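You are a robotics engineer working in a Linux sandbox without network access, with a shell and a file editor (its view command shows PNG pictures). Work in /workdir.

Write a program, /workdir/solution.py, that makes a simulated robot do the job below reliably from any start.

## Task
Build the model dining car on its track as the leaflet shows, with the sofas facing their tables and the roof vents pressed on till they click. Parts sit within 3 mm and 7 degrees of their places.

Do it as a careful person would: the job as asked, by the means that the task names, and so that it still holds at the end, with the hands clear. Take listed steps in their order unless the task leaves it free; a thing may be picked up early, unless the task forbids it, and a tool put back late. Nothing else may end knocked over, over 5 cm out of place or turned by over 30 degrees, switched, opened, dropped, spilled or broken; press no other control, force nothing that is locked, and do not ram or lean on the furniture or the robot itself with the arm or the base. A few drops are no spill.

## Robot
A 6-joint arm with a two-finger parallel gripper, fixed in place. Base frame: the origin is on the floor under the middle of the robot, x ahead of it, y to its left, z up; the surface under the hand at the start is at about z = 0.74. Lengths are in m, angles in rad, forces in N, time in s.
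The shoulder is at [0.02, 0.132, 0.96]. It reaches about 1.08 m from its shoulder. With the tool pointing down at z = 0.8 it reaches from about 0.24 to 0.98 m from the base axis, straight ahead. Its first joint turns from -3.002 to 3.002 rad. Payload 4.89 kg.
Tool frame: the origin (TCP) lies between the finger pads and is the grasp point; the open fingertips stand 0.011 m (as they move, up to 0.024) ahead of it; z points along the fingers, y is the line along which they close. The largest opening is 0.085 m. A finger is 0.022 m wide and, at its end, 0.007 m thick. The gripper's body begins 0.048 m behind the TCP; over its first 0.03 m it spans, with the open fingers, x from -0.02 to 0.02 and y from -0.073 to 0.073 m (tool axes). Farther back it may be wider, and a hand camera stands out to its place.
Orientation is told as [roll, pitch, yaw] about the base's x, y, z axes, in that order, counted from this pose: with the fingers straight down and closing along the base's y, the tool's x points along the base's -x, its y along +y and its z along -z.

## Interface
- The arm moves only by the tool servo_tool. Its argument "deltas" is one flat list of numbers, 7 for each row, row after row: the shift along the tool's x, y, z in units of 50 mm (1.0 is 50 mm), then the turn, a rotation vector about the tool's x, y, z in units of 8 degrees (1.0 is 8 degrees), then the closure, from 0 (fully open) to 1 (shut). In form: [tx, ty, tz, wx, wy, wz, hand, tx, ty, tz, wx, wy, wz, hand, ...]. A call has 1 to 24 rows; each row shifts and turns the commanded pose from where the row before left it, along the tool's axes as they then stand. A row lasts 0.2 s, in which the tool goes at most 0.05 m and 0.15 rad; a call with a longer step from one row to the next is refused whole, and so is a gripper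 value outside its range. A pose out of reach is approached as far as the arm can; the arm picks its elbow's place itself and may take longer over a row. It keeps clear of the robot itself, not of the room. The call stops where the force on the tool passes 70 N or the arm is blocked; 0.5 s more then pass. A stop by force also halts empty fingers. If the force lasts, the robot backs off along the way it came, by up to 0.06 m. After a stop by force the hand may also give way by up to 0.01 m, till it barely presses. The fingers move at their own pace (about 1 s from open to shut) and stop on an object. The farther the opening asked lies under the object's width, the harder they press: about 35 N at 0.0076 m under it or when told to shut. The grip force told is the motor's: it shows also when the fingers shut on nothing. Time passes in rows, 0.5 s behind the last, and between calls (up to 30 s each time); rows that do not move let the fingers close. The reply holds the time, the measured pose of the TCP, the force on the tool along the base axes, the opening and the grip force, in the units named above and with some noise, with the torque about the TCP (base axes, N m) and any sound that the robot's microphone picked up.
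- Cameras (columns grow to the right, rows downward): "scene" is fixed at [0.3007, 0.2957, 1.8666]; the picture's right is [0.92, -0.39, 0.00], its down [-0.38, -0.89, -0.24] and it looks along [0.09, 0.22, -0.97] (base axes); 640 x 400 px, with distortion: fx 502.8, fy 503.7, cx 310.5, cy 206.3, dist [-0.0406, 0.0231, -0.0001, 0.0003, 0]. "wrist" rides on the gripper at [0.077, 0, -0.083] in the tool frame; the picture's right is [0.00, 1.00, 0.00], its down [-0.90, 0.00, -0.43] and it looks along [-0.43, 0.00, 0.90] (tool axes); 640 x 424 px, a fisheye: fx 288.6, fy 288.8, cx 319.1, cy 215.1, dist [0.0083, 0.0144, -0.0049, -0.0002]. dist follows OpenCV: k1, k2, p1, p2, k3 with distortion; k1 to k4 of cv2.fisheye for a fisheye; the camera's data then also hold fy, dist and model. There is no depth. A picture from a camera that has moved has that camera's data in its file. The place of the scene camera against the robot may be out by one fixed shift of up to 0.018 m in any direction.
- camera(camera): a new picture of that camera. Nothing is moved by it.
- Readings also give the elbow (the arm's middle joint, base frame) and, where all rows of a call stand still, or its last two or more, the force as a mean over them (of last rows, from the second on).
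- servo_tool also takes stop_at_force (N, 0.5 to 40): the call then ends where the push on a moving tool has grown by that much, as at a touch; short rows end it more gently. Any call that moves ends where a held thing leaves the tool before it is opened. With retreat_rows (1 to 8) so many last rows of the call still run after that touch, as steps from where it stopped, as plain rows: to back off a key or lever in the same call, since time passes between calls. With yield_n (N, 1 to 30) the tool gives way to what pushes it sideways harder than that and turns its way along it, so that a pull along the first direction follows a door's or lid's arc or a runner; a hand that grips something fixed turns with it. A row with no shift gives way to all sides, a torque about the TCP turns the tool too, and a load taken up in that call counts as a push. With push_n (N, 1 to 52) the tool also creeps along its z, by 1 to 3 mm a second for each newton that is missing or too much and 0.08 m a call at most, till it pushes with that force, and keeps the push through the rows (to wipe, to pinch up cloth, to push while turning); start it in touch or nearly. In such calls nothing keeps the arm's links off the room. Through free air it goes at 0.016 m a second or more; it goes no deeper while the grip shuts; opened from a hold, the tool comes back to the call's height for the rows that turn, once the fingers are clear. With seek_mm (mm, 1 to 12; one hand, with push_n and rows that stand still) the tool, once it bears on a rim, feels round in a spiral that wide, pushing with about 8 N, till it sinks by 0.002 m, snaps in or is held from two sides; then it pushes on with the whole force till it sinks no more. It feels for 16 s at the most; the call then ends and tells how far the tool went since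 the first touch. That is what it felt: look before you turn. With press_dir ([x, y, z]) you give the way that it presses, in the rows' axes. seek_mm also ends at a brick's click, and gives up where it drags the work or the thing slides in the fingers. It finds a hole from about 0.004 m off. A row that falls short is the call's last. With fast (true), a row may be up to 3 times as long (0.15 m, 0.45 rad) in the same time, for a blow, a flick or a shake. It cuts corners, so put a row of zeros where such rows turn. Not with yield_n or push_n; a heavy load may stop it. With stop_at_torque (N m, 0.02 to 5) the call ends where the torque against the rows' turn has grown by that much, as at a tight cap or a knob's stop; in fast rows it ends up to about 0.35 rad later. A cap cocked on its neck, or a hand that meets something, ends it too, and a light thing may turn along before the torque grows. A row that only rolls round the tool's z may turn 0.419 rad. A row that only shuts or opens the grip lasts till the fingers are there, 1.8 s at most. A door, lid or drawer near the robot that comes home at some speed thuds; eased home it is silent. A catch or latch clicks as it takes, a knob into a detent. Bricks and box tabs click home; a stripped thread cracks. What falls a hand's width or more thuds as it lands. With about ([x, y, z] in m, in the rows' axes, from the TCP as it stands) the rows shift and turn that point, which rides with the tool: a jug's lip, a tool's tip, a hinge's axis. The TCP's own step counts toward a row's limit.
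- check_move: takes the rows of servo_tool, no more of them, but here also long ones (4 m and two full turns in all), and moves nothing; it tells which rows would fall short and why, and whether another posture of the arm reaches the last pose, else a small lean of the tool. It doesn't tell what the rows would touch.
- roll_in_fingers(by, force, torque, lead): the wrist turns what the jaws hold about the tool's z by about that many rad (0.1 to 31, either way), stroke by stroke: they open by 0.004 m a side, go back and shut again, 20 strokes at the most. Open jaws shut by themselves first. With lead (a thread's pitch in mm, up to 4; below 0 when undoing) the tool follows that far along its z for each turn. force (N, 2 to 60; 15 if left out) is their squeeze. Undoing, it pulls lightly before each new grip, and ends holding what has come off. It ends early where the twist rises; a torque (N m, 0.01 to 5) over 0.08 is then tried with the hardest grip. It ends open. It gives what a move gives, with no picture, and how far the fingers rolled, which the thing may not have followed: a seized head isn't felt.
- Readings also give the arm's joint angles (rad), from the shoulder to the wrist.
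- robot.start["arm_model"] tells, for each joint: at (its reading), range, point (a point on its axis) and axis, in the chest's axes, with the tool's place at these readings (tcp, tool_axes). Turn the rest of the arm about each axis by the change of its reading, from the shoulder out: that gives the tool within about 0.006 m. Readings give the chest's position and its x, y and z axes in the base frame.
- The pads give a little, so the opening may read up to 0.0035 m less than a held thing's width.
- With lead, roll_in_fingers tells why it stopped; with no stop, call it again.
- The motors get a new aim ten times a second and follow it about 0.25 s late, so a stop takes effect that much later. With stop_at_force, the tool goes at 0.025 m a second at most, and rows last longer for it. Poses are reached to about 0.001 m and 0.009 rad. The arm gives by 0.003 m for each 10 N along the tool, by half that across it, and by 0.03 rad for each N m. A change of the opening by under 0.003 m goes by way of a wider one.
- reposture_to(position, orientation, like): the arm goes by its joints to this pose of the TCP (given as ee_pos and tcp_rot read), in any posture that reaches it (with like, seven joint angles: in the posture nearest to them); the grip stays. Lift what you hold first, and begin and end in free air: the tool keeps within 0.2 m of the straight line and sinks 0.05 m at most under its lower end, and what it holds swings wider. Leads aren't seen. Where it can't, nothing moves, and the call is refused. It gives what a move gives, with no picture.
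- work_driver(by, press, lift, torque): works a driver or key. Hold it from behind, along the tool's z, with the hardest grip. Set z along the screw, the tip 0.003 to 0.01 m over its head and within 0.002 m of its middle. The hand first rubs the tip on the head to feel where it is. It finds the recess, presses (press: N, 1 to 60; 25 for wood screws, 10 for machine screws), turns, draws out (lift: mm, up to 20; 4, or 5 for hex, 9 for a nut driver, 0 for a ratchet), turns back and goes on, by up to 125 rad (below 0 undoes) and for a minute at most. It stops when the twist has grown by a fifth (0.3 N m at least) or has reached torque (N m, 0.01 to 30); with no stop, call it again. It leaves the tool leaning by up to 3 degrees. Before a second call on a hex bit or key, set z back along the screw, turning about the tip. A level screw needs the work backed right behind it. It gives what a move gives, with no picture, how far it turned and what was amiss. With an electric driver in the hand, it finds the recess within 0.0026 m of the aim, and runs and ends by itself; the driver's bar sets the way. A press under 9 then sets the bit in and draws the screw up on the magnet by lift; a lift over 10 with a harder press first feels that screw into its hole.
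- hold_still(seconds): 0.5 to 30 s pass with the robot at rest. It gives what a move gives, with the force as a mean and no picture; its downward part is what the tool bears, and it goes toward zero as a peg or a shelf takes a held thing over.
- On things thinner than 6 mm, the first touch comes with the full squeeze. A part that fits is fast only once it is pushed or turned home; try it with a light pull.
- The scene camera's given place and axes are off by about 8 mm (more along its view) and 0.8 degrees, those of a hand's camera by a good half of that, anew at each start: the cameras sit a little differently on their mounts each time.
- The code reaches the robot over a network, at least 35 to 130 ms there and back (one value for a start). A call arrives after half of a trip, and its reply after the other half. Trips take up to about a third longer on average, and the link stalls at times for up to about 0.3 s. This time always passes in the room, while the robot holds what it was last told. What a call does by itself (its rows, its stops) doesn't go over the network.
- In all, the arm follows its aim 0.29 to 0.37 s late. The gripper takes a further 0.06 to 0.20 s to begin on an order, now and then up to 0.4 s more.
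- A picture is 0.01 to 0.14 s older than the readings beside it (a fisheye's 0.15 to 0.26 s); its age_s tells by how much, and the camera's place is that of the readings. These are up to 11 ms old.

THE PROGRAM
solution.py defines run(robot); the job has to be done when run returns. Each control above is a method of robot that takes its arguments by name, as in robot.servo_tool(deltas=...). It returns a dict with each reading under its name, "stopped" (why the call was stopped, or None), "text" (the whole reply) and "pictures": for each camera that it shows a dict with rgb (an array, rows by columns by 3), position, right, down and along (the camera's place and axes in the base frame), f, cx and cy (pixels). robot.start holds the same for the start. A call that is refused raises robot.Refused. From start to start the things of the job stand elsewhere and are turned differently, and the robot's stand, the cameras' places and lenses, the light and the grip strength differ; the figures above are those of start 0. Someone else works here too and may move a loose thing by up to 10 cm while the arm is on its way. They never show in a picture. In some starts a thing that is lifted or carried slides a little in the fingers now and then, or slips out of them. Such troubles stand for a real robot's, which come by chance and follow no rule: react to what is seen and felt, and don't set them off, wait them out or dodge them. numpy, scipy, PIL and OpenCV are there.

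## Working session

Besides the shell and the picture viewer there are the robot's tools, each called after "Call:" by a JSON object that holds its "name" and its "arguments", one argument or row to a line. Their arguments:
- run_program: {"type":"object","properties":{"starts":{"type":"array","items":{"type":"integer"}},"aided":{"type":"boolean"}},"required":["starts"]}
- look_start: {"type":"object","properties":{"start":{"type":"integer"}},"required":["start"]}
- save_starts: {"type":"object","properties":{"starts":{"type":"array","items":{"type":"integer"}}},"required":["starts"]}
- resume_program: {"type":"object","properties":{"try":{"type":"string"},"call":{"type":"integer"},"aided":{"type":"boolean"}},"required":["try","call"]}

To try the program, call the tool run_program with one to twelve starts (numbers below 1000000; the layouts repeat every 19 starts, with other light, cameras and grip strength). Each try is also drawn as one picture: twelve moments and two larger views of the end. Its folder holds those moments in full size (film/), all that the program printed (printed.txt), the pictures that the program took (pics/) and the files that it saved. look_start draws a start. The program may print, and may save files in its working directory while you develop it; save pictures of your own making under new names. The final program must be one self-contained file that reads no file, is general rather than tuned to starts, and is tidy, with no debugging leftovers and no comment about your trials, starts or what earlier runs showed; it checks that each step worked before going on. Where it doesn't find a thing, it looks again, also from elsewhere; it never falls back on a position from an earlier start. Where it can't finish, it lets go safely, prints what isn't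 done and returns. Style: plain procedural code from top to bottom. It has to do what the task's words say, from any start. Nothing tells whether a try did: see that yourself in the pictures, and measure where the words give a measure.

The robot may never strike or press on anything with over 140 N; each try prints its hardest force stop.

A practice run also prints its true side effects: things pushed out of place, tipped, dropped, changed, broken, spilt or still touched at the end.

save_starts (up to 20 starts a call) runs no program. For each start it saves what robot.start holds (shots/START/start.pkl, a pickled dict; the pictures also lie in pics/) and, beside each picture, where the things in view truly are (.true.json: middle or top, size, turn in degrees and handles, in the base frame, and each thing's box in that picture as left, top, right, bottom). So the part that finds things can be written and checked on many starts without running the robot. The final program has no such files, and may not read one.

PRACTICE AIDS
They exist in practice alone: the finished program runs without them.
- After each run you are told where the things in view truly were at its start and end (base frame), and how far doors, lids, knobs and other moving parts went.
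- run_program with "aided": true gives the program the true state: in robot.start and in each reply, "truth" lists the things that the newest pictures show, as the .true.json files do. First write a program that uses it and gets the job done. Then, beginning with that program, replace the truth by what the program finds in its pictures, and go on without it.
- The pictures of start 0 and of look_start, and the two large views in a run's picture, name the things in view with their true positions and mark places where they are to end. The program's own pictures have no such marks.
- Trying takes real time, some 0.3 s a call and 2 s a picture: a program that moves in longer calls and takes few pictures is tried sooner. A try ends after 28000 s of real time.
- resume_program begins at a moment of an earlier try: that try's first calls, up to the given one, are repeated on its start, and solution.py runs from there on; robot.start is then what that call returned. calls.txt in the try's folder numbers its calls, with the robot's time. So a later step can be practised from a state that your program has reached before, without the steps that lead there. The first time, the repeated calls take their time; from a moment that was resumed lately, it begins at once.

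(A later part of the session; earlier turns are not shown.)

View /tmp/m0.png

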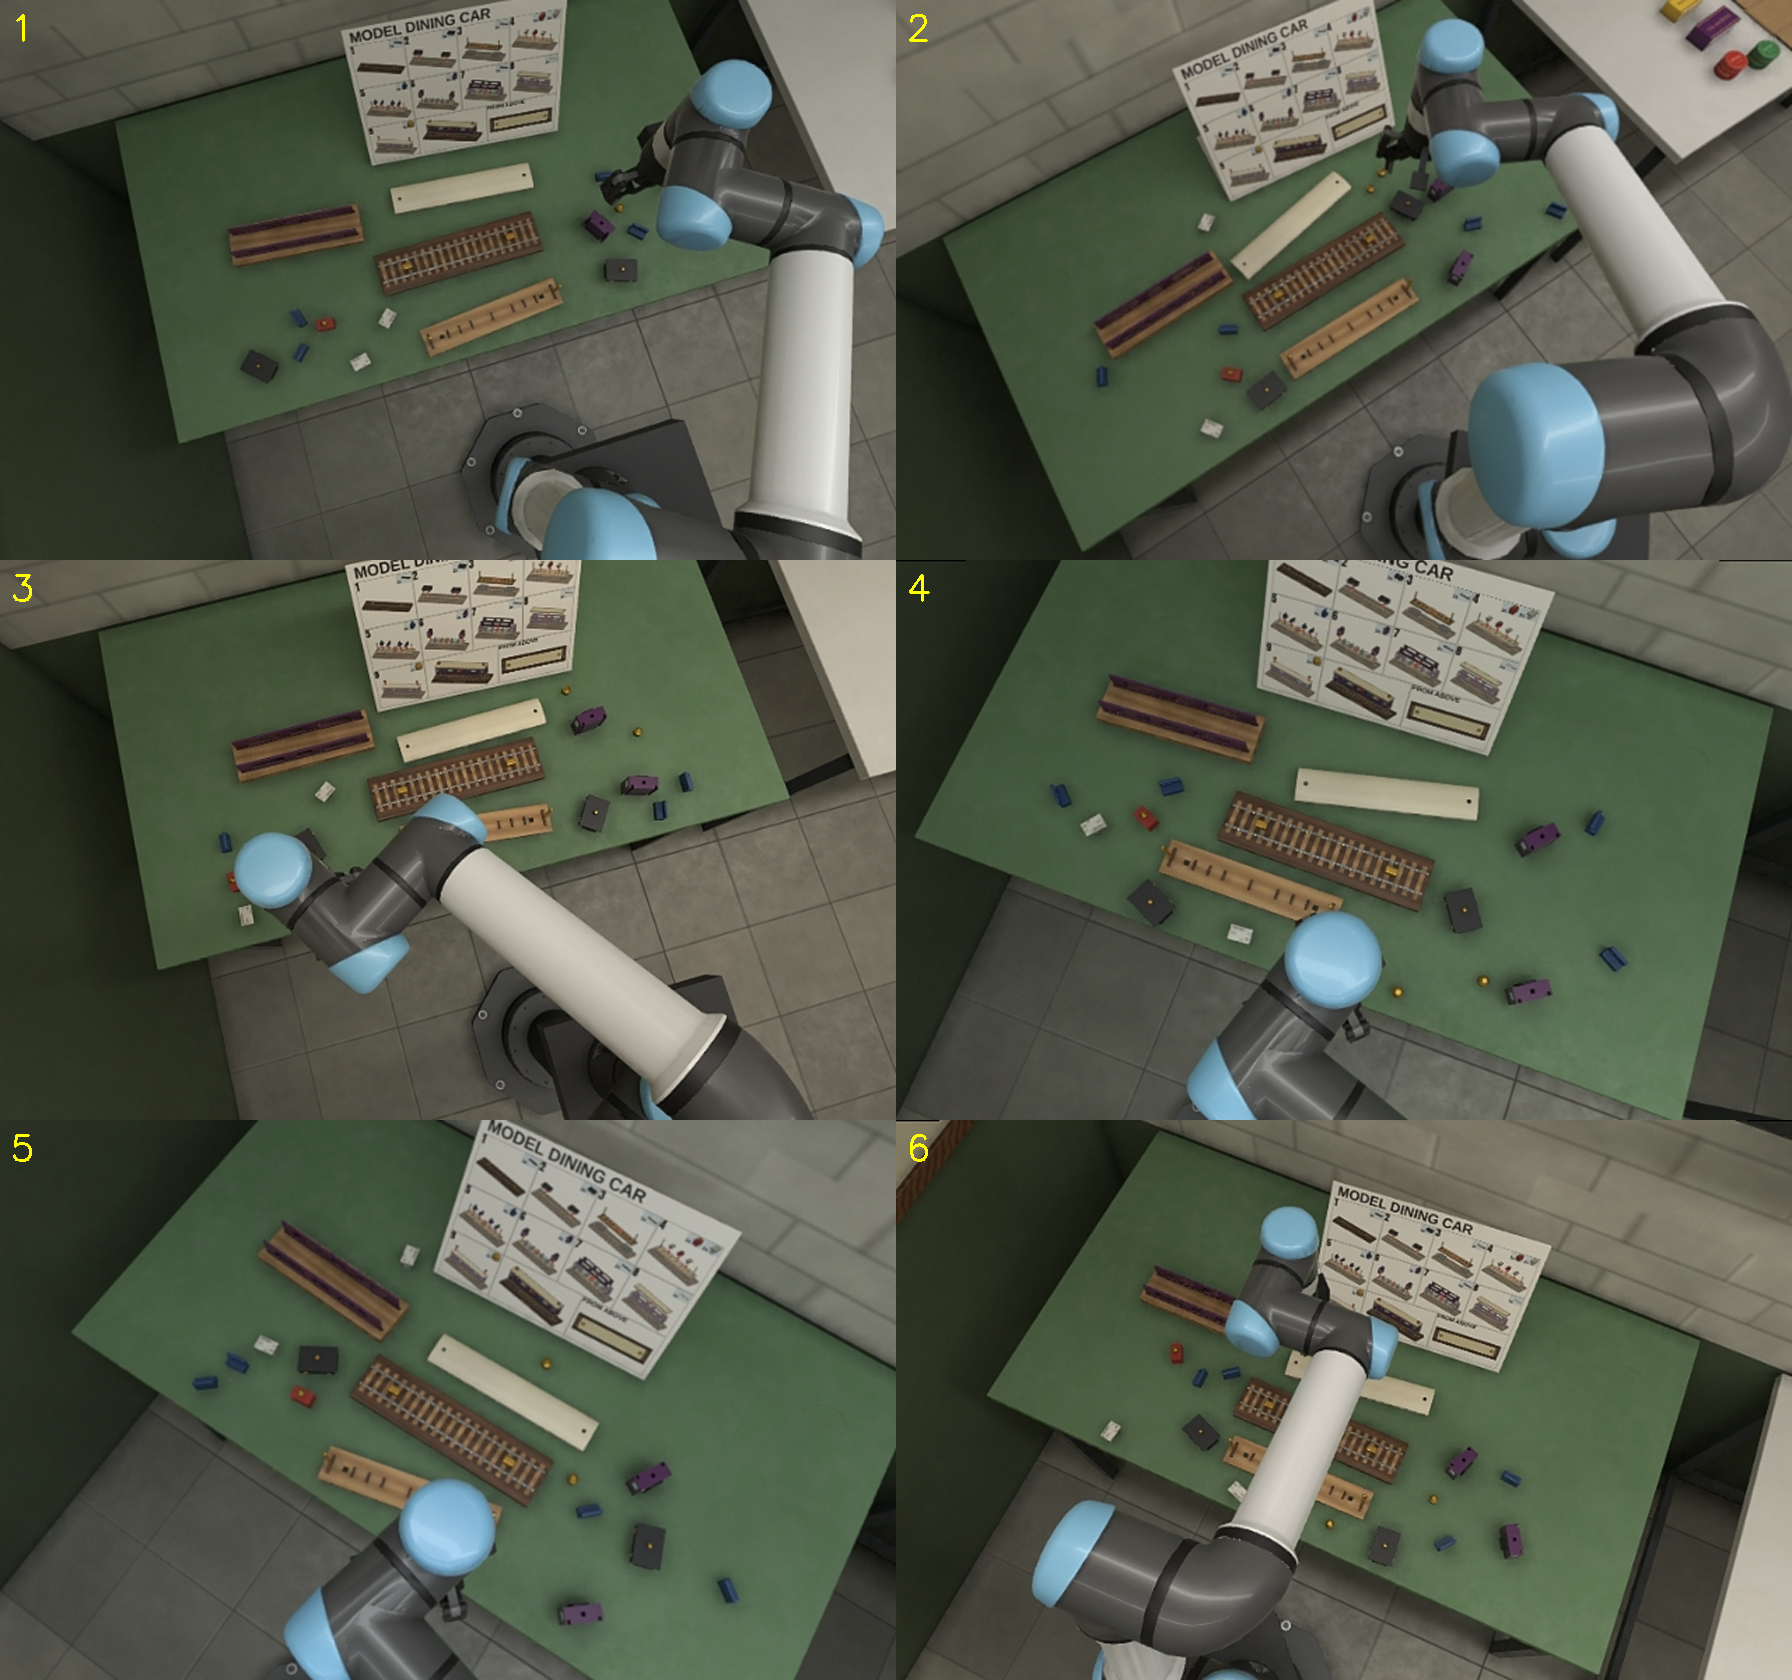

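View /tmp/m1.png

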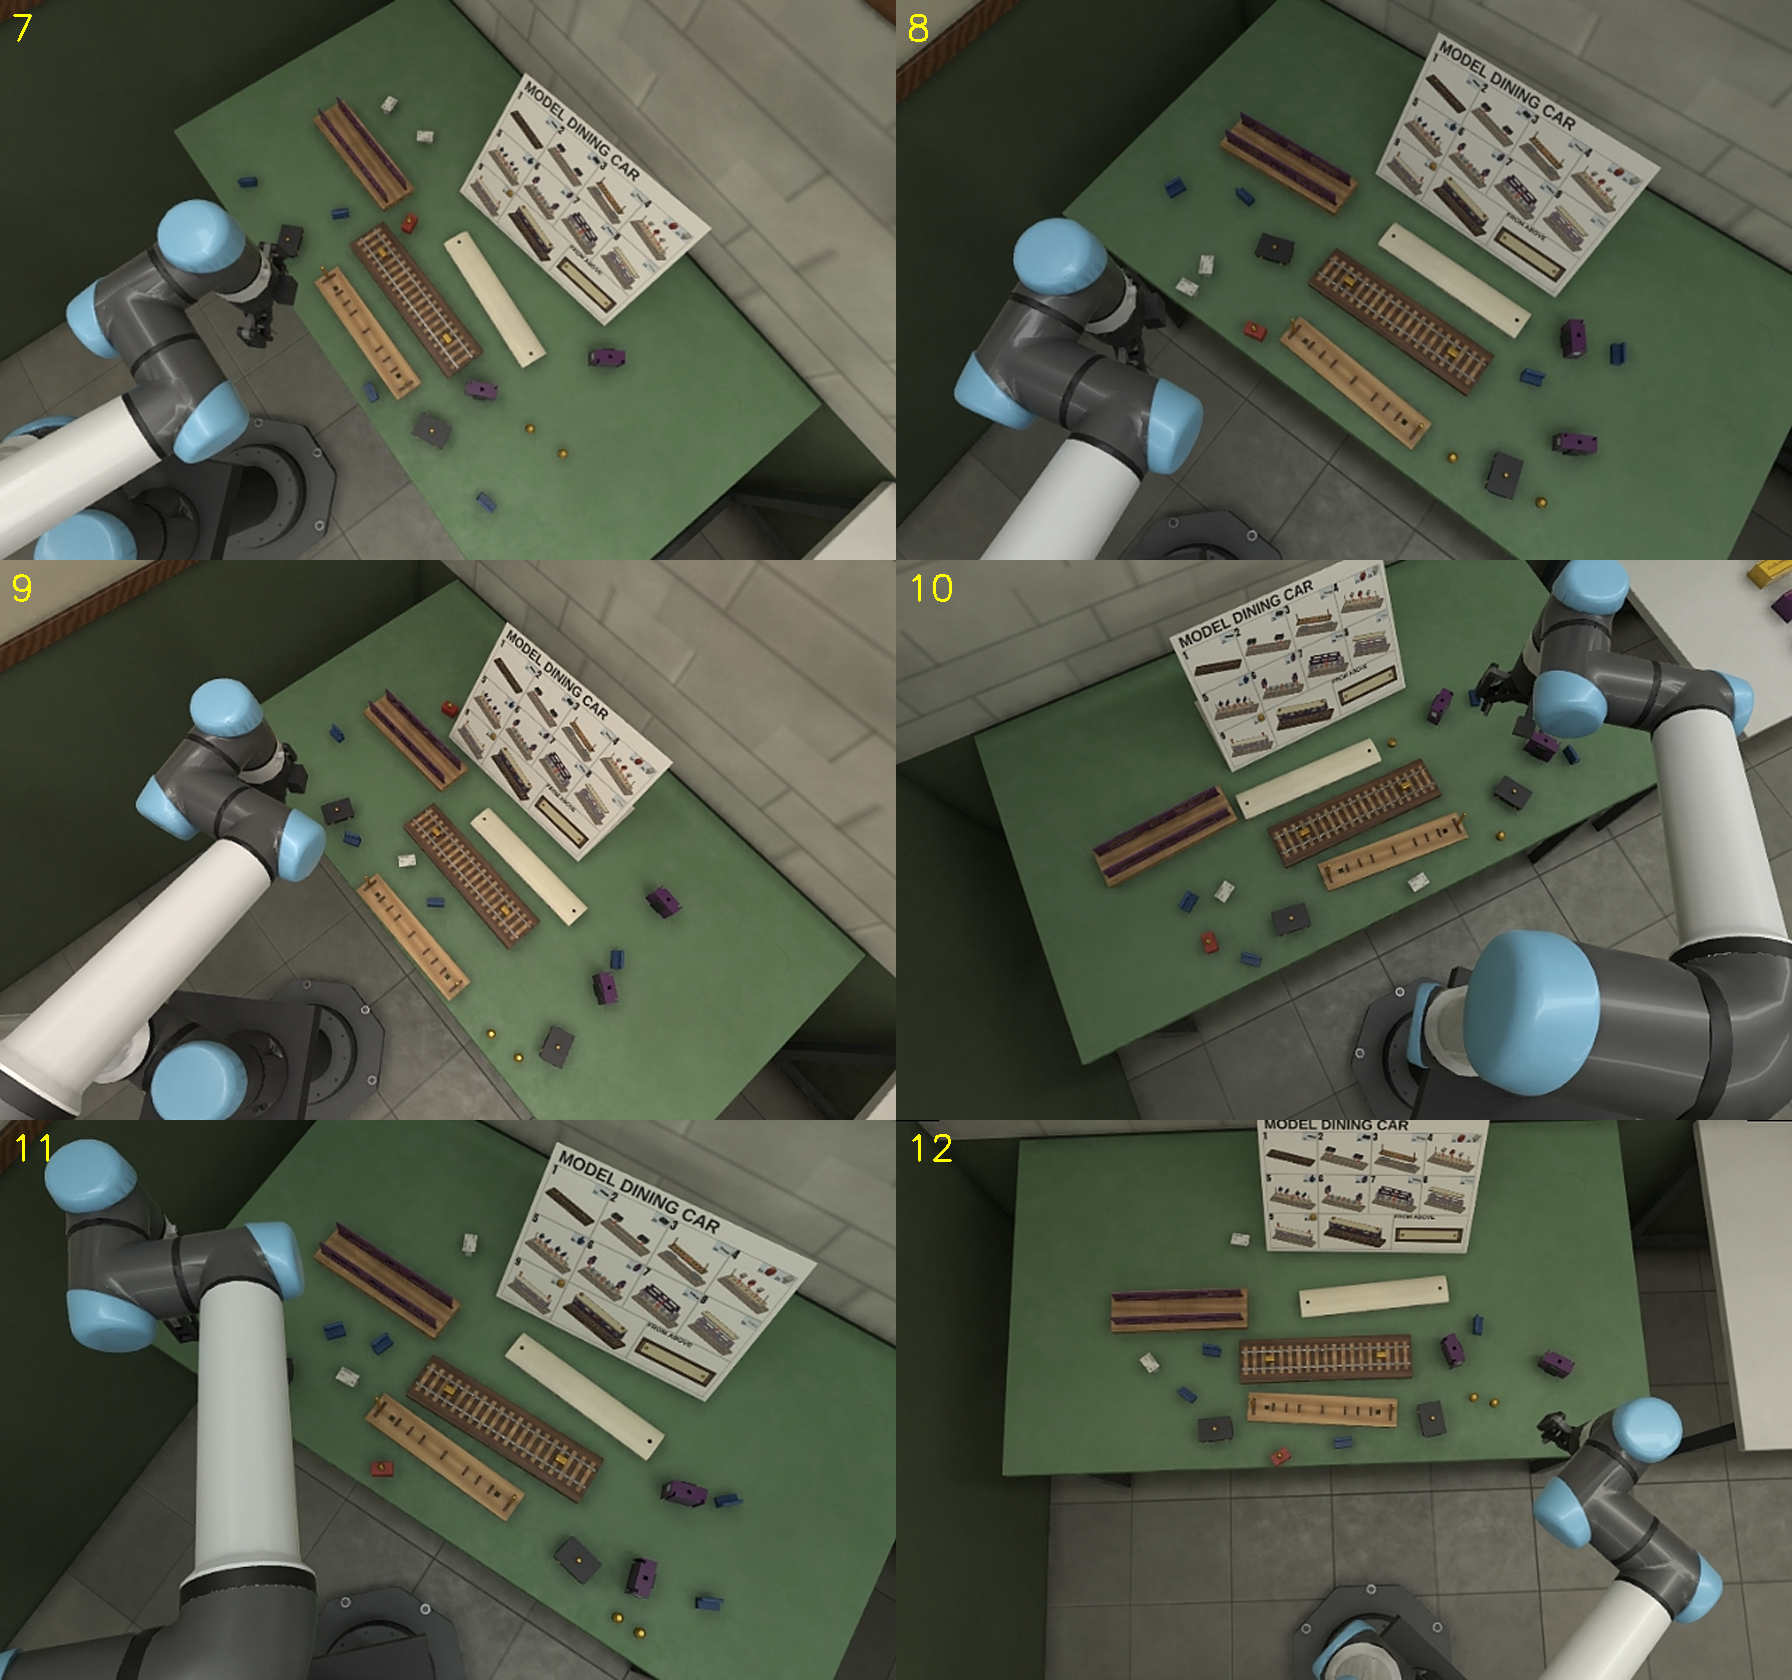

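View /tmp/m2.png

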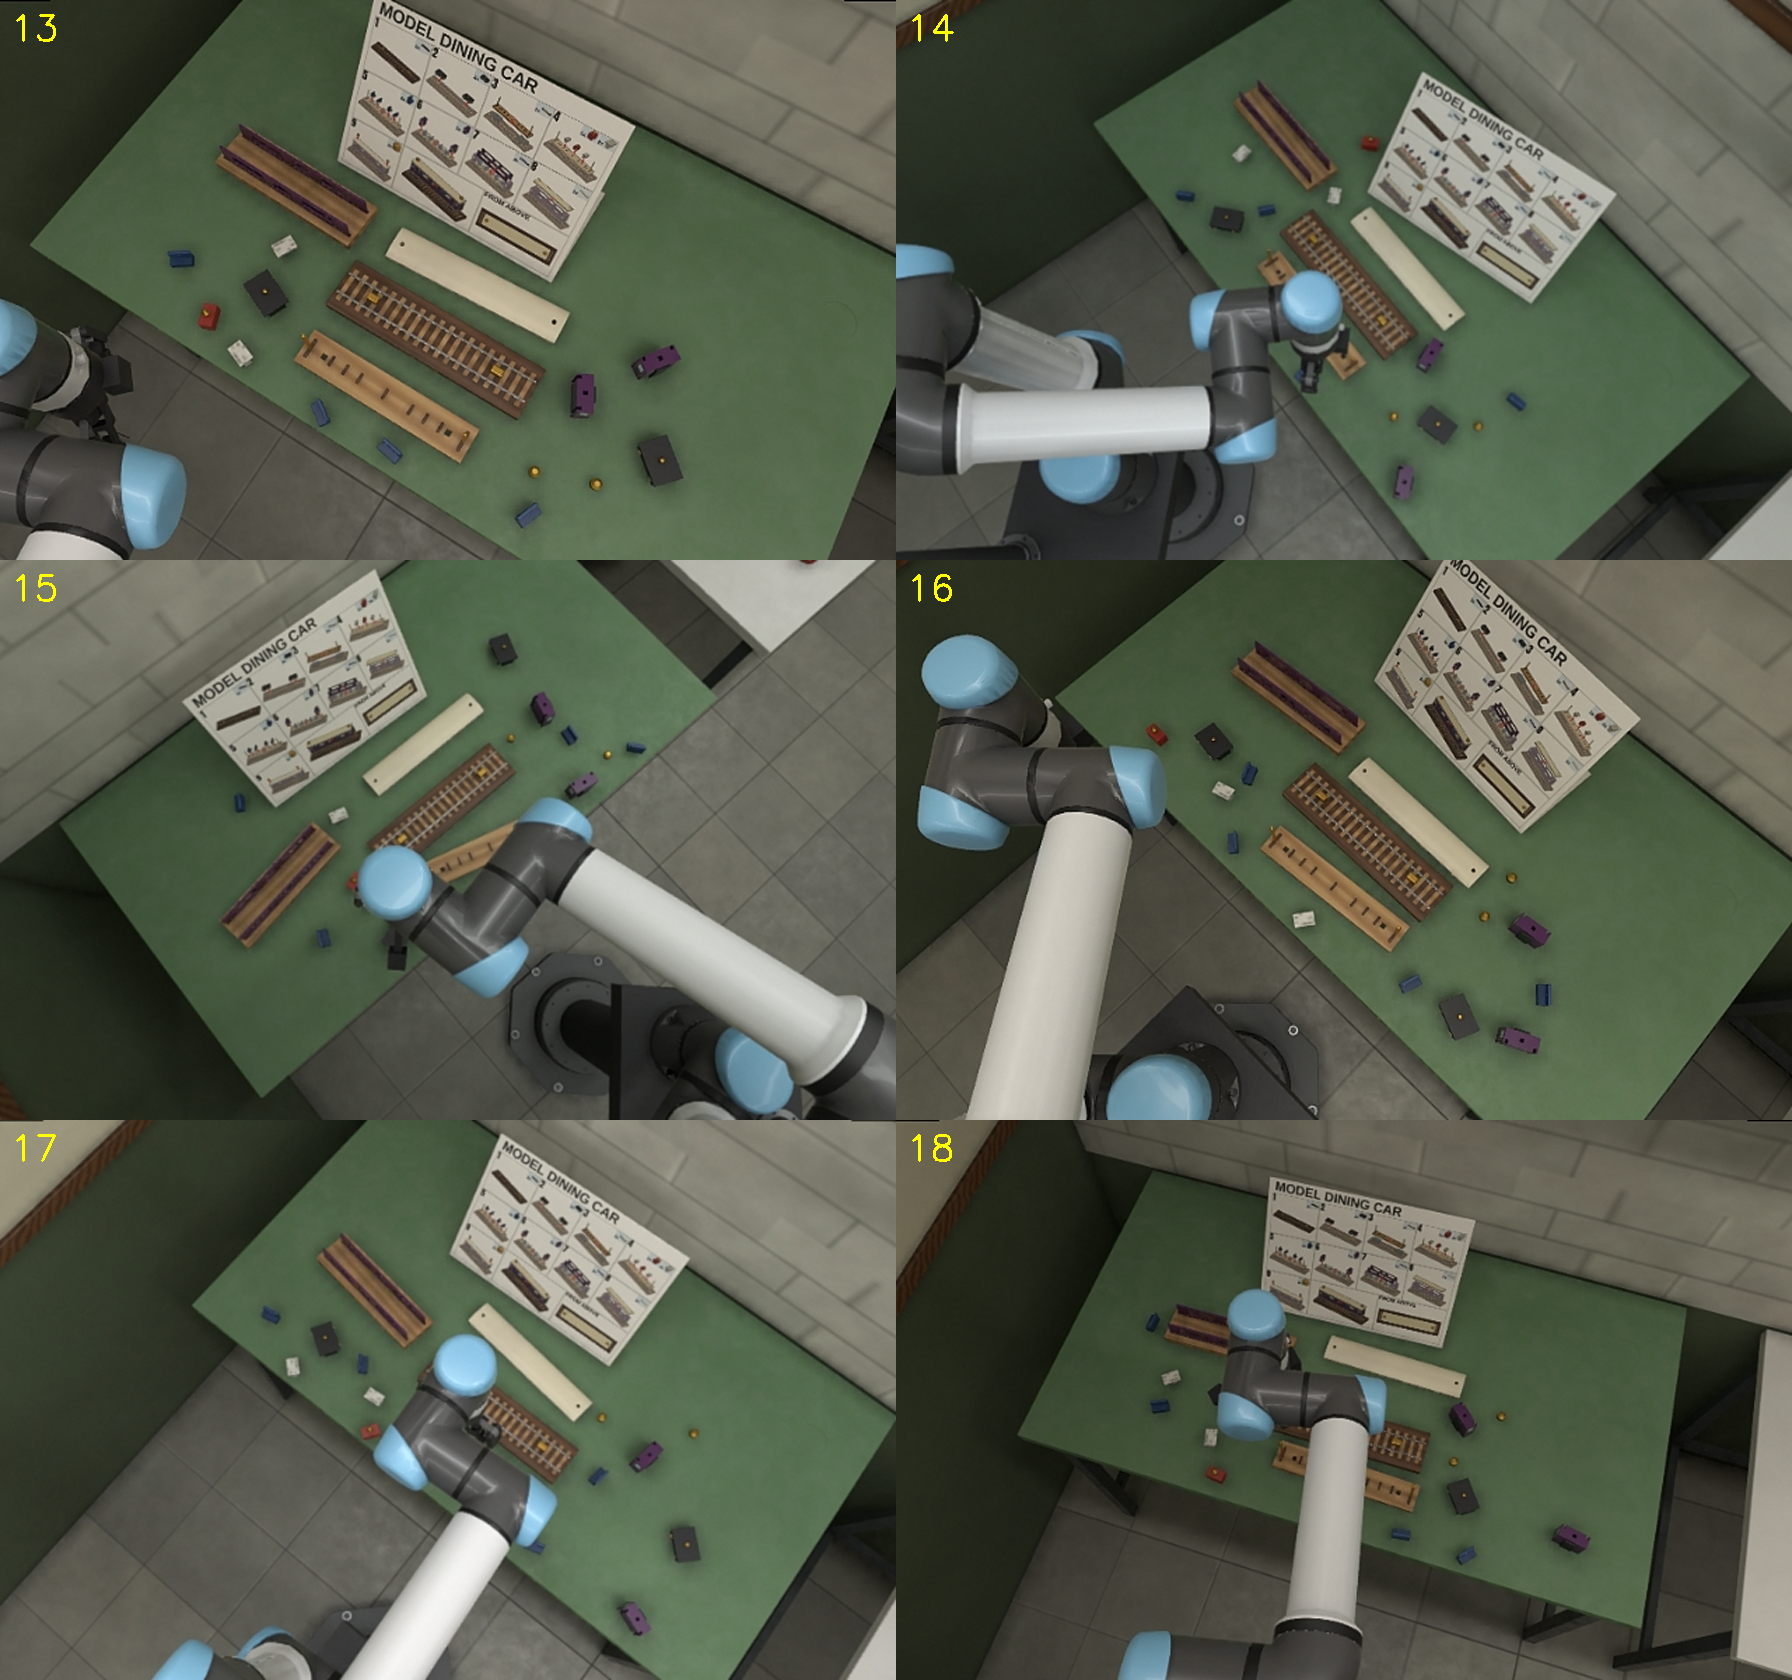

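```bash
cd /workdir; python3 -c "
import json,pickle,numpy as np
np.set_printoptions(precision=3,suppress=True,linewidth=200)
for s in range(19):
  d=pickle.load(open(f'shots/{s}/start.pkl','rb'))
  sc=d['pictures']['scene']; w=d['pictures']['wrist']
  print(s,d['ee_pos'],d['tcp_rot'],d['joint angles'],d['chest position'],'cam',sc['position'],sc['f'],sc['rgb'].shape,'w',w['f'],w['cx'],w['cy'],w['rgb'].shape, w['position']-np.array(d['ee_pos']),w['along'])
  T={}
  for c in ('scene','wrist'):
    for t in json.load(open(f'shots/{s}/pics/000_{c}.true.json'))['things']:
      T[(t['name'],tuple(t['centre']))]=t
  print('   ',' '.join(f\"{k[0].split()[-1]}({k[1][0]:.2f},{k[1][1]:.2f},r{np.hypot(*k[1][:2]):.2f},{t['yaw']:.0f})\" for k,t in sorted(T.items())), set(t['foot_top_z'][0] for t in T.values()))
"

```

```text
0 [0.4217, 0.2496, 1.0483] [0.0, 0.0, 0.0] [0.295, -0.148, 0.0, 1.951, 1.803, 1.571, 0.295] [0.0001, 0.0001, 0.96] cam [0.301 0.296 1.867] 502.8 (400, 640, 3) w 288.6 319.1 215.1 (424, 640, 3) [-0.077  0.     0.083] [ 0.43   0.    -0.903]
    bogie(0.19,0.69,r0.72,7) bogie(0.86,0.30,r0.91,-71) end(0.60,0.15,r0.62,78) end(0.70,0.21,r0.73,175) floor(0.41,0.36,r0.55,146) roof(0.56,0.54,r0.78,-44) counter(0.07,0.66,r0.66,31) sofa(0.29,0.58,r0.65,147) sofa(0.31,0.63,r0.71,-124) sofa(0.62,0.25,r0.67,-11) sofa(0.66,0.32,r0.73,159) table(0.25,0.53,r0.59,142) table(0.38,0.85,r0.93,-158) vent(0.67,0.54,r0.86,-158) wall(0.30,0.76,r0.82,-45) wall(0.34,0.79,r0.86,-45) {0.74, 0.746}
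1 [0.5568, -0.1646, 1.0744] [0.0, 0.0, 0.002] [-0.579, 0.045, 0.0, 1.7, 1.745, 1.571, -0.579] [-0.0001, 0.0001, 0.9601] cam [0.329 0.23  1.894] 397.0 (400, 640, 3) w 288.6 319.1 215.1 (424, 640, 3) [-0.077  0.001  0.083] [ 0.431  0.    -0.902]
    bogie(0.48,-0.22,r0.53,72) bogie(0.50,0.56,r0.75,48) end(0.58,-0.20,r0.62,-60) end(0.61,-0.41,r0.74,-69) floor(0.47,0.07,r0.47,-85) roof(0.75,0.05,r0.76,-95) counter(0.55,0.41,r0.68,175) sofa(0.51,0.47,r0.69,-134) sofa(0.55,-0.28,r0.62,-44) sofa(0.58,0.46,r0.74,107) sofa(0.69,-0.26,r0.74,168) table(0.45,0.36,r0.58,13) table(0.52,0.28,r0.59,-135) vent(0.61,-0.26,r0.67,-11) wall(0.73,0.42,r0.84,-95) wall(0.78,0.42,r0.88,-95) {0.74, 0.746}
2 [0.5486, 0.2947, 0.9992] [0.0, -0.002, 0.0] [0.305, 0.204, 0.0, 1.717, 1.923, 1.571, 0.305] [0.0001, -0.0, 0.96] cam [0.013 0.331 1.813] 386.7 (400, 640, 3) w 288.6 319.1 215.1 (424, 640, 3) [-0.077  0.001  0.083] [ 0.431  0.001 -0.902]
    bogie(0.17,0.49,r0.52,-39) bogie(0.61,0.29,r0.68,72) end(0.49,0.16,r0.52,73) end(0.67,0.23,r0.71,52) floor(0.32,0.36,r0.48,-45) roof(0.53,0.53,r0.74,-33) counter(0.18,0.57,r0.59,-176) sofa(0.12,0.82,r0.83,-69) sofa(0.27,0.60,r0.65,-166) sofa(0.60,0.14,r0.62,23) sofa(0.67,-0.03,r0.67,-12) table(0.07,0.57,r0.58,-9) table(0.48,0.70,r0.86,-96) vent(0.64,0.38,r0.75,78) wall(0.28,0.72,r0.77,-43) wall(0.31,0.76,r0.82,-43) {0.74, 0.746}
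3 [0.4727, 0.4231, 0.9953] [0.0, 0.0, 0.0] [0.569, 0.255, 0.0, 1.663, 1.92, 1.571, 0.569] [-0.0001, 0.0001, 0.9601] cam [0.371 0.288 1.842] 396.3 (400, 640, 3) w 288.6 319.1 215.1 (424, 640, 3) [-0.077 -0.001  0.083] [ 0.431  0.    -0.902]
    bogie(0.52,-0.10,r0.53,-34) bogie(0.60,0.47,r0.77,18) end(0.55,-0.20,r0.59,-17) end(0.71,-0.14,r0.73,7) floor(0.56,0.14,r0.57,-96) roof(0.76,0.09,r0.76,-89) counter(0.58,0.62,r0.85,-84) sofa(0.49,0.48,r0.69,-31) sofa(0.49,-0.23,r0.55,-104) sofa(0.54,-0.30,r0.62,85) sofa(0.66,0.63,r0.91,-92) table(0.51,0.61,r0.79,87) table(0.70,0.41,r0.82,-143) vent(0.67,-0.24,r0.71,128) wall(0.79,0.43,r0.90,-90) wall(0.84,0.43,r0.94,-90) {0.74, 0.746}
4 [0.3454, 0.2967, 1.03] [0.0, 0.0, 0.0] [0.473, -0.209, 0.0, 2.049, 1.838, 1.571, 0.473] [-0.0002, -0.0001, 0.9602] cam [0.33  0.261 1.87 ] 499.5 (400, 640, 3) w 288.6 319.1 215.1 (424, 640, 3) [-0.077 -0.001  0.083] [ 0.43  -0.    -0.903]
    bogie(0.14,0.54,r0.56,-69) bogie(0.59,0.32,r0.67,78) end(0.62,0.17,r0.65,79) end(0.76,0.37,r0.84,91) floor(0.30,0.50,r0.59,-44) roof(0.57,0.55,r0.79,-31) counter(0.19,0.68,r0.70,-160) sofa(0.07,0.78,r0.78,-179) sofa(0.24,0.71,r0.75,80) sofa(0.78,0.15,r0.79,14) sofa(0.86,0.36,r0.94,123) table(0.10,0.70,r0.71,-83) table(0.25,0.44,r0.50,49) vent(0.44,0.25,r0.51,-61) wall(0.29,0.80,r0.85,-42) wall(0.32,0.84,r0.90,-42) {0.74, 0.746}
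5 [0.3257, 0.3144, 1.0166] [0.0, 0.0, 0.0] [0.538, -0.201, 0.0, 2.077, 1.876, 1.571, 0.538] [0.0, -0.0001, 0.96] cam [0.283 0.245 1.847] 484.0 (400, 640, 3) w 288.6 319.1 215.1 (424, 640, 3) [-0.077  0.001  0.083] [ 0.43  -0.    -0.903]
    bogie(0.20,0.70,r0.73,166) bogie(0.66,0.28,r0.72,64) end(0.53,0.21,r0.57,84) end(0.69,0.39,r0.79,-76) floor(0.31,0.45,r0.55,148) roof(0.52,0.58,r0.78,-44) counter(0.17,0.65,r0.67,52) sofa(0.01,0.71,r0.71,-94) sofa(0.07,0.73,r0.73,52) sofa(0.59,0.36,r0.69,-92) sofa(0.77,0.19,r0.80,-174) table(0.12,0.75,r0.76,53) table(0.40,0.87,r0.96,-32) vent(0.59,0.62,r0.86,-35) wall(0.23,0.83,r0.87,-49) wall(0.27,0.87,r0.91,-49) {0.74, 0.746}
6 [0.3596, 0.5362, 1.0287] [0.0, 0.0, 0.0] [0.841, 0.286, 0.0, 1.534, 1.819, 1.571, 0.843] [-0.0001, -0.0001, 0.9599] cam [0.198 0.025 2.154] 521.6 (400, 640, 3) w 288.6 319.1 215.1 (424, 640, 3) [-0.076  0.     0.084] [ 0.43   0.    -0.903]
    bogie(0.14,0.51,r0.53,-67) bogie(0.40,0.17,r0.43,51) end(0.60,0.27,r0.65,-68) end(0.62,0.10,r0.63,165) floor(0.29,0.36,r0.46,-44) roof(0.48,0.50,r0.69,-38) counter(0.14,0.69,r0.71,-16) sofa(0.17,0.63,r0.65,-43) sofa(0.24,0.61,r0.66,-96) sofa(0.51,0.14,r0.53,-85) sofa(0.68,0.21,r0.71,-141) table(-0.03,0.58,r0.58,128) table(0.17,0.37,r0.41,-155) vent(0.52,0.23,r0.57,61) wall(0.22,0.76,r0.79,-44) wall(0.25,0.79,r0.83,-44) {0.74, 0.746}
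7 [0.2487, 0.3871, 1.0206] [0.0, 0.0, 0.002] [0.801, -0.154, 0.0, 2.028, 1.874, 1.571, 0.799] [0.0, 0.0, 0.96] cam [0.508 0.203 1.811] 383.8 (400, 640, 3) w 288.6 319.1 215.1 (424, 640, 3) [-0.077  0.     0.083] [ 0.43   0.001 -0.903]
    bogie(0.15,0.59,r0.61,-92) bogie(0.51,0.25,r0.57,162) end(0.59,0.33,r0.68,-93) end(0.83,0.43,r0.94,95) floor(0.35,0.42,r0.55,-45) roof(0.60,0.53,r0.80,129) counter(0.40,0.66,r0.77,161) sofa(0.03,0.71,r0.71,-76) sofa(0.25,0.67,r0.71,-71) sofa(0.38,0.30,r0.49,35) sofa(0.63,0.13,r0.64,-124) table(0.30,0.95,r1.00,-21) table(0.40,0.88,r0.96,-84) vent(0.70,0.28,r0.75,37) wall(0.25,0.80,r0.84,-45) wall(0.29,0.83,r0.88,-45) {0.74, 0.746}
8 [0.1485, 0.4076, 1.0173] [0.0, 0.0, 0.0] [1.03, -0.187, 0.0, 2.063, 1.878, 1.571, 1.03] [0.0001, -0.0, 0.9599] cam [0.366 0.122 1.838] 450.6 (400, 640, 3) w 288.6 319.1 215.1 (424, 640, 3) [-0.077  0.     0.083] [ 0.43  -0.001 -0.903]
    bogie(0.33,0.64,r0.72,154) bogie(0.66,0.17,r0.69,60) end(0.79,0.20,r0.82,-106) end(0.84,0.39,r0.92,169) floor(0.44,0.37,r0.58,-48) roof(0.66,0.54,r0.85,-46) counter(0.28,0.48,r0.56,-122) sofa(0.15,0.80,r0.81,116) sofa(0.29,0.76,r0.82,-143) sofa(0.75,0.33,r0.82,64) sofa(0.92,0.35,r0.98,-16) table(0.17,0.58,r0.61,53) table(0.20,0.62,r0.66,168) vent(0.72,0.12,r0.73,105) wall(0.36,0.80,r0.88,-42) wall(0.40,0.84,r0.93,-42) {0.74, 0.746}
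9 [0.1057, 0.449, 1.0049] [0.0, 0.0, 0.0] [1.168, -0.086, 0.0, 2.012, 1.927, 1.571, 1.168] [0.0, 0.0002, 0.9598] cam [0.405 0.123 1.821] 366.7 (400, 640, 3) w 288.6 319.1 215.1 (424, 640, 3) [-0.076 -0.001  0.083] [ 0.43   0.    -0.903]
    bogie(0.13,0.55,r0.56,-155) bogie(0.63,0.10,r0.64,68) end(0.72,0.22,r0.75,-167) end(0.84,0.40,r0.93,-138) floor(0.33,0.29,r0.44,-43) roof(0.56,0.47,r0.73,-43) counter(0.36,0.84,r0.91,58) sofa(0.09,0.75,r0.75,50) sofa(0.17,0.48,r0.51,77) sofa(0.37,0.36,r0.52,-88) sofa(0.75,0.28,r0.80,-4) table(0.02,0.63,r0.63,-80) table(0.30,0.45,r0.54,102) vent(0.50,0.11,r0.51,104) wall(0.27,0.73,r0.77,-43) wall(0.30,0.76,r0.82,-43) {0.74, 0.746}
10 [0.5289, 0.1857, 1.0318] [0.0, 0.0, 0.0] [0.108, 0.024, 0.0, 1.834, 1.859, 1.571, 0.108] [0.0, -0.0, 0.96] cam [-0.02   0.31   1.832] 407.7 (400, 640, 3) w 288.6 319.1 215.1 (424, 640, 3) [-0.077  0.     0.083] [ 0.43   0.    -0.903]
    bogie(0.15,0.45,r0.47,-53) bogie(0.54,0.11,r0.55,-107) end(0.66,0.08,r0.66,168) end(0.68,0.30,r0.74,78) floor(0.35,0.30,r0.46,-50) roof(0.44,0.51,r0.68,-46) counter(0.06,0.58,r0.58,130) sofa(0.06,0.49,r0.50,4) sofa(0.12,0.64,r0.66,82) sofa(0.67,0.01,r0.67,133) sofa(0.73,0.24,r0.77,-65) table(0.16,0.58,r0.61,77) table(0.30,0.24,r0.38,51) vent(0.57,0.38,r0.68,-151) wall(0.21,0.72,r0.75,-41) wall(0.24,0.76,r0.80,-41) {0.74, 0.746}
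11 [-0.0553, 0.6325, 1.0208] [0.0, 0.0, 0.0] [1.541, 0.356, 0.0, 1.459, 1.817, 1.571, 1.541] [0.0, -0.0, 0.96] cam [0.192 0.173 1.826] 452.6 (400, 640, 3) w 288.6 319.1 215.1 (424, 640, 3) [-0.077  0.     0.083] [ 0.43   0.001 -0.903]
    bogie(-0.01,0.62,r0.62,167) bogie(0.43,0.19,r0.47,-57) end(0.52,0.14,r0.54,-31) end(0.63,0.26,r0.68,62) floor(0.25,0.41,r0.48,-48) roof(0.52,0.46,r0.69,-51) counter(0.14,0.41,r0.43,-101) sofa(0.11,0.67,r0.68,94) sofa(0.19,0.63,r0.65,116) sofa(0.62,0.08,r0.63,73) sofa(0.71,0.23,r0.74,-93) table(0.12,0.58,r0.59,49) table(0.39,0.79,r0.88,159) vent(0.47,0.09,r0.48,-162) wall(0.20,0.73,r0.76,-48) wall(0.23,0.77,r0.80,-48) {0.74, 0.746}
12 [0.5196, 0.133, 1.0807] [0.0, 0.0, 0.0] [-0.002, -0.066, 0.0, 1.792, 1.728, 1.571, -0.002] [-0.0001, -0.0001, 0.96] cam [0.187 0.298 2.191] 521.6 (400, 640, 3) w 288.6 319.1 215.1 (424, 640, 3) [-0.078  0.     0.083] [ 0.43  -0.001 -0.903]
    bogie(0.18,0.64,r0.66,-41) bogie(0.49,0.34,r0.59,-126) end(0.62,0.40,r0.74,-26) end(0.74,0.23,r0.77,-165) floor(0.35,0.51,r0.62,-50) roof(0.60,0.59,r0.85,139) counter(0.23,0.50,r0.55,76) sofa(0.19,0.73,r0.76,-173) sofa(0.29,0.76,r0.81,34) sofa(0.33,0.43,r0.55,50) sofa(0.70,0.40,r0.81,126) table(0.18,0.83,r0.85,-9) table(0.50,0.88,r1.01,33) vent(0.60,0.27,r0.66,31) wall(0.29,0.85,r0.90,-45) wall(0.32,0.88,r0.94,-45) {0.74, 0.746}
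13 [0.0996, 0.4479, 0.9902] [0.0, 0.0, 0.0] [1.18, -0.075, 0.0, 2.044, 1.969, 1.571, 1.18] [-0.0, -0.0001, 0.96] cam [0.406 0.194 1.842] 516.1 (400, 640, 3) w 288.6 319.1 215.1 (424, 640, 3) [-0.077  0.001  0.083] [ 0.43   0.    -0.903]
    bogie(0.26,0.64,r0.69,112) bogie(0.79,0.24,r0.82,92) end(0.70,0.36,r0.79,-19) end(0.83,0.38,r0.91,-82) floor(0.41,0.43,r0.60,-45) roof(0.59,0.58,r0.83,-42) counter(0.17,0.62,r0.64,156) sofa(0.14,0.73,r0.74,80) sofa(0.31,0.43,r0.53,11) sofa(0.40,0.35,r0.53,35) sofa(0.57,0.21,r0.61,112) table(0.21,0.55,r0.59,-154) table(0.30,0.71,r0.77,108) vent(0.69,0.23,r0.72,31) wall(0.32,0.80,r0.86,-47) wall(0.36,0.83,r0.91,-47) {0.74, 0.746}
14 [0.3983, 0.2201, 0.9845] [0.0, 0.0, 0.0] [0.237, -0.192, 0.0, 2.157, 1.965, 1.571, 0.237] [-0.0001, 0.0, 0.9601] cam [ 0.452 -0.051  2.107] 488.5 (400, 640, 3) w 288.6 319.1 215.1 (424, 640, 3) [-0.077 -0.001  0.083] [ 0.43   0.001 -0.903]
    bogie(0.17,0.54,r0.57,-5) bogie(0.64,0.16,r0.66,-31) end(0.58,0.05,r0.59,-5) end(0.61,0.30,r0.68,153) floor(0.37,0.36,r0.51,-46) roof(0.56,0.48,r0.74,-45) counter(0.45,0.77,r0.89,85) sofa(0.07,0.59,r0.59,-92) sofa(0.24,0.58,r0.63,-70) sofa(0.37,0.22,r0.43,50) sofa(0.79,0.23,r0.83,-125) table(0.17,0.70,r0.72,-34) table(0.39,0.62,r0.73,176) vent(0.56,0.17,r0.58,-171) wall(0.24,0.74,r0.78,-45) wall(0.28,0.78,r0.83,-45) {0.74, 0.746}
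15 [0.2699, 0.5508, 1.0241] [0.0, 0.0, 0.0] [0.977, 0.23, 0.0, 1.62, 1.848, 1.571, 0.977] [-0.0001, -0.0, 0.9599] cam [0.204 0.505 1.83 ] 370.9 (400, 640, 3) w 288.6 319.1 215.1 (424, 640, 3) [-0.076 -0.     0.083] [ 0.43  -0.001 -0.903]
    bogie(0.23,0.57,r0.62,-25) bogie(0.89,0.39,r0.97,-156) end(0.57,0.21,r0.61,-145) end(0.74,0.30,r0.80,-61) floor(0.43,0.40,r0.58,120) roof(0.65,0.56,r0.86,-45) counter(0.33,0.68,r0.75,60) sofa(0.21,0.73,r0.76,111) sofa(0.48,0.95,r1.06,-75) sofa(0.68,0.09,r0.68,174) sofa(0.69,0.24,r0.73,-55) table(0.29,0.64,r0.70,-112) table(0.47,0.72,r0.86,-152) vent(0.68,0.36,r0.77,92) wall(0.30,0.81,r0.86,-37) wall(0.33,0.85,r0.91,-37) {0.74, 0.746}
16 [0.2627, 0.377, 1.0511] [0.0, 0.0, 0.0] [0.759, -0.18, 0.0, 1.97, 1.789, 1.571, 0.759] [-0.0001, 0.0, 0.9599] cam [ 0.278 -0.099  1.857] 445.9 (400, 640, 3) w 288.6 319.1 215.1 (424, 640, 3) [-0.077 -0.001  0.083] [ 0.43   0.    -0.903]
    bogie(0.44,-0.23,r0.50,-114) bogie(0.50,0.44,r0.67,-97) end(0.48,-0.32,r0.58,25) end(0.64,-0.22,r0.67,-174) floor(0.46,0.08,r0.47,-85) roof(0.66,0.06,r0.66,-91) counter(0.44,0.54,r0.69,-1) sofa(0.39,0.27,r0.47,-40) sofa(0.43,-0.13,r0.45,70) sofa(0.51,0.35,r0.61,115) sofa(0.57,-0.31,r0.65,-51) table(0.38,0.07,r0.39,-127) table(0.45,0.35,r0.57,-164) vent(0.70,-0.14,r0.71,70) wall(0.66,0.39,r0.77,-86) wall(0.71,0.40,r0.81,-86) {0.74, 0.746}
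17 [0.5352, 0.1662, 1.0764] [0.0, 0.0, 0.0] [0.066, -0.002, 0.0, 1.744, 1.742, 1.571, 0.066] [0.0001, 0.0001, 0.9601] cam [0.28  0.014 2.215] 521.6 (400, 640, 3) w 288.6 319.1 215.1 (424, 640, 3) [-0.077  0.001  0.083] [ 0.431 -0.    -0.902]
    bogie(0.57,0.53,r0.78,59) bogie(0.69,-0.30,r0.75,-135) end(0.51,-0.30,r0.59,-21) end(0.78,-0.14,r0.79,-99) floor(0.53,0.13,r0.55,-88) roof(0.80,0.17,r0.82,-97) counter(0.48,0.33,r0.58,-125) sofa(0.50,-0.07,r0.50,15) sofa(0.54,0.66,r0.85,12) sofa(0.58,0.43,r0.72,126) sofa(0.69,-0.09,r0.70,-99) table(0.48,0.54,r0.72,-42) table(0.54,0.37,r0.65,-175) vent(0.80,-0.02,r0.80,49) wall(0.69,0.52,r0.87,-98) wall(0.74,0.52,r0.90,-98) {0.74, 0.746}
18 [0.2595, 0.5511, 1.0393] [0.0, 0.0, 0.0] [0.993, 0.213, 0.0, 1.6, 1.813, 1.571, 0.993] [-0.0001, -0.0001, 0.96] cam [0.12  0.055 2.174] 521.6 (400, 640, 3) w 288.6 319.1 215.1 (424, 640, 3) [-0.077  0.001  0.083] [ 0.429  0.    -0.903]
    bogie(0.21,0.69,r0.72,68) bogie(0.54,0.30,r0.62,79) end(0.62,0.44,r0.76,-180) end(0.68,0.13,r0.69,-146) floor(0.36,0.45,r0.58,133) roof(0.57,0.62,r0.84,-46) counter(0.12,0.57,r0.59,-141) sofa(0.08,0.77,r0.77,71) sofa(0.14,0.97,r0.98,-47) sofa(0.40,0.29,r0.49,-128) sofa(0.49,0.20,r0.53,93) table(0.12,0.82,r0.83,-96) table(0.14,0.65,r0.67,150) vent(0.71,0.42,r0.82,-105) wall(0.26,0.83,r0.87,-44) wall(0.29,0.86,r0.91,-44) {0.74, 0.746}
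```

Call:
{"name": "look_start", "arguments": {
  "start": 13
}}

```text
clock: 0.0
ee_pos: [0.0996, 0.4479, 0.9902]
tcp_rot: [0.0, 0.0, 0.0]
wrist_force: [0.2, -0.4, -0.1]
moment: [0.0, -0.03, -0.01]
finger_gap: 0.085
grasp_force: 0.1
joint angles: [1.18, -0.075, 0.0, 2.044, 1.969, 1.571, 1.18]
elbow: [0.0407, -0.0281, 1.3826]
chest position: [-0.0, -0.0001, 0.96]
chest axes: [[1.0, 0.0, 0.0], [0.0, 1.0, 0.0], [0.0, 0.0, 1.0]]
pictures: runs/002_start13/pics/000_scene.png, runs/002_start13/pics/000_wrist.png
```

View /workdir/runs/002_start13/pics/000_scene.png

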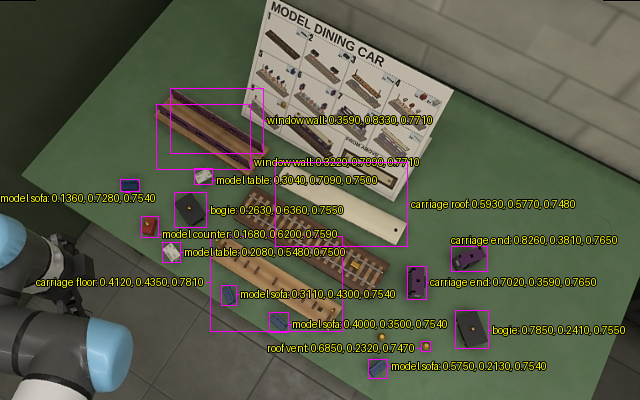

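```bash
cd /workdir; ls -R runs; cat shots/13/pics/000_wrist.true.json; python3 -c "
import cv2
im=cv2.imread('/workdir/shots/13/pics/000_wrist.png'); cv2.imwrite('/tmp/a.png',cv2.resize(im,None,fx=2.5,fy=2.5,interpolation=cv2.INTER_CUBIC))
"
```

```text
runs:
002_start13

runs/002_start13:
pics

runs/002_start13/pics:
000_scene.json
000_scene.png
000_wrist.json
000_wrist.png
{"time_s": 0.0, "things": [{"name": "bogie", "centre": [0.263, 0.636, 0.755], "size": [0.066, 0.046, 0.03], "yaw": 112.0, "tilt": 0, "foot_top_z": [0.74, 0.77], "box": [420, 249, 470, 288]}, {"name": "bogie", "centre": [0.785, 0.241, 0.755], "size": [0.066, 0.046, 0.03], "yaw": 92.0, "tilt": 0, "foot_top_z": [0.74, 0.77], "box": [223, 413, 249, 427]}, {"name": "carriage floor", "centre": [0.412, 0.435, 0.781], "size": [0.3, 0.058, 0.083], "yaw": -45.0, "tilt": 0, "foot_top_z": [0.74, 0.823], "box": [239, 279, 391, 403]}, {"name": "model sofa", "centre": [0.311, 0.43, 0.754], "size": [0.018, 0.036, 0.029], "yaw": 11.0, "tilt": 0, "foot_top_z": [0.74, 0.769], "box": [290, 288, 317, 312]}, {"name": "model sofa", "centre": [0.136, 0.728, 0.754], "size": [0.018, 0.036, 0.029], "yaw": 80.0, "tilt": 0, "foot_top_z": [0.74, 0.769], "box": [505, 174, 535, 209]}, {"name": "model sofa", "centre": [0.575, 0.213, 0.754], "size": [0.018, 0.036, 0.029], "yaw": 112.0, "tilt": 0, "foot_top_z": [0.74, 0.769], "box": [200, 372, 219, 393]}, {"name": "model sofa", "centre": [0.4, 0.35, 0.754], "size": [0.018, 0.036, 0.029], "yaw": 35.0, "tilt": 0, "foot_top_z": [0.74, 0.769], "box": [247, 325, 272, 350]}, {"name": "model table", "centre": [0.304, 0.709, 0.75], "size": [0.024, 0.036, 0.021], "yaw": 108.0, "tilt": 0, "foot_top_z": [0.74, 0.761], "box": [470, 275, 488, 303]}, {"name": "model table", "centre": [0.208, 0.548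, 0.75], "size": [0.024, 0.036, 0.021], "yaw": -154.0, "tilt": 0, "foot_top_z": [0.74, 0.761], "box": [377, 226, 409, 254]}, {"name": "model counter", "centre": [0.168, 0.62, 0.759], "size": [0.022, 0.036, 0.039], "yaw": 156.0, "tilt": 0, "foot_top_z": [0.74, 0.779], "box": [431, 195, 466, 227]}, {"name": "carriage end", "centre": [0.826, 0.381, 0.765], "size": [0.029, 0.058, 0.05], "yaw": -82.0, "tilt": 0, "foot_top_z": [0.74, 0.79]}, {"name": "carriage end", "centre": [0.702, 0.359, 0.765], "size": [0.029, 0.058, 0.05], "yaw": -19.0, "tilt": 0, "foot_top_z": [0.74, 0.79], "box": [266, 404, 294, 425]}, {"name": "window wall", "centre": [0.322, 0.799, 0.771], "size": [0.262, 0.004, 0.05], "yaw": -47.0, "tilt": 0, "foot_top_z": [0.746, 0.796], "box": [469, 246, 587, 344]}, {"name": "window wall", "centre": [0.359, 0.833, 0.771], "size": [0.262, 0.004, 0.05], "yaw": -47.0, "tilt": 0, "foot_top_z": [0.746, 0.796], "box": [481, 265, 590, 352]}, {"name": "carriage roof", "centre": [0.593, 0.577, 0.748], "size": [0.306, 0.058, 0.015], "yaw": -42.0, "tilt": 0, "foot_top_z": [0.74, 0.755], "box": [319, 352, 428, 417]}, {"name": "roof vent", "centre": [0.685, 0.232, 0.747], "size": [0.017, 0.017, 0.015], "yaw": 31.0, "tilt": 0, "foot_top_z": [0.74, 0.755], "box": [224, 399, 233, 408]}]}
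```

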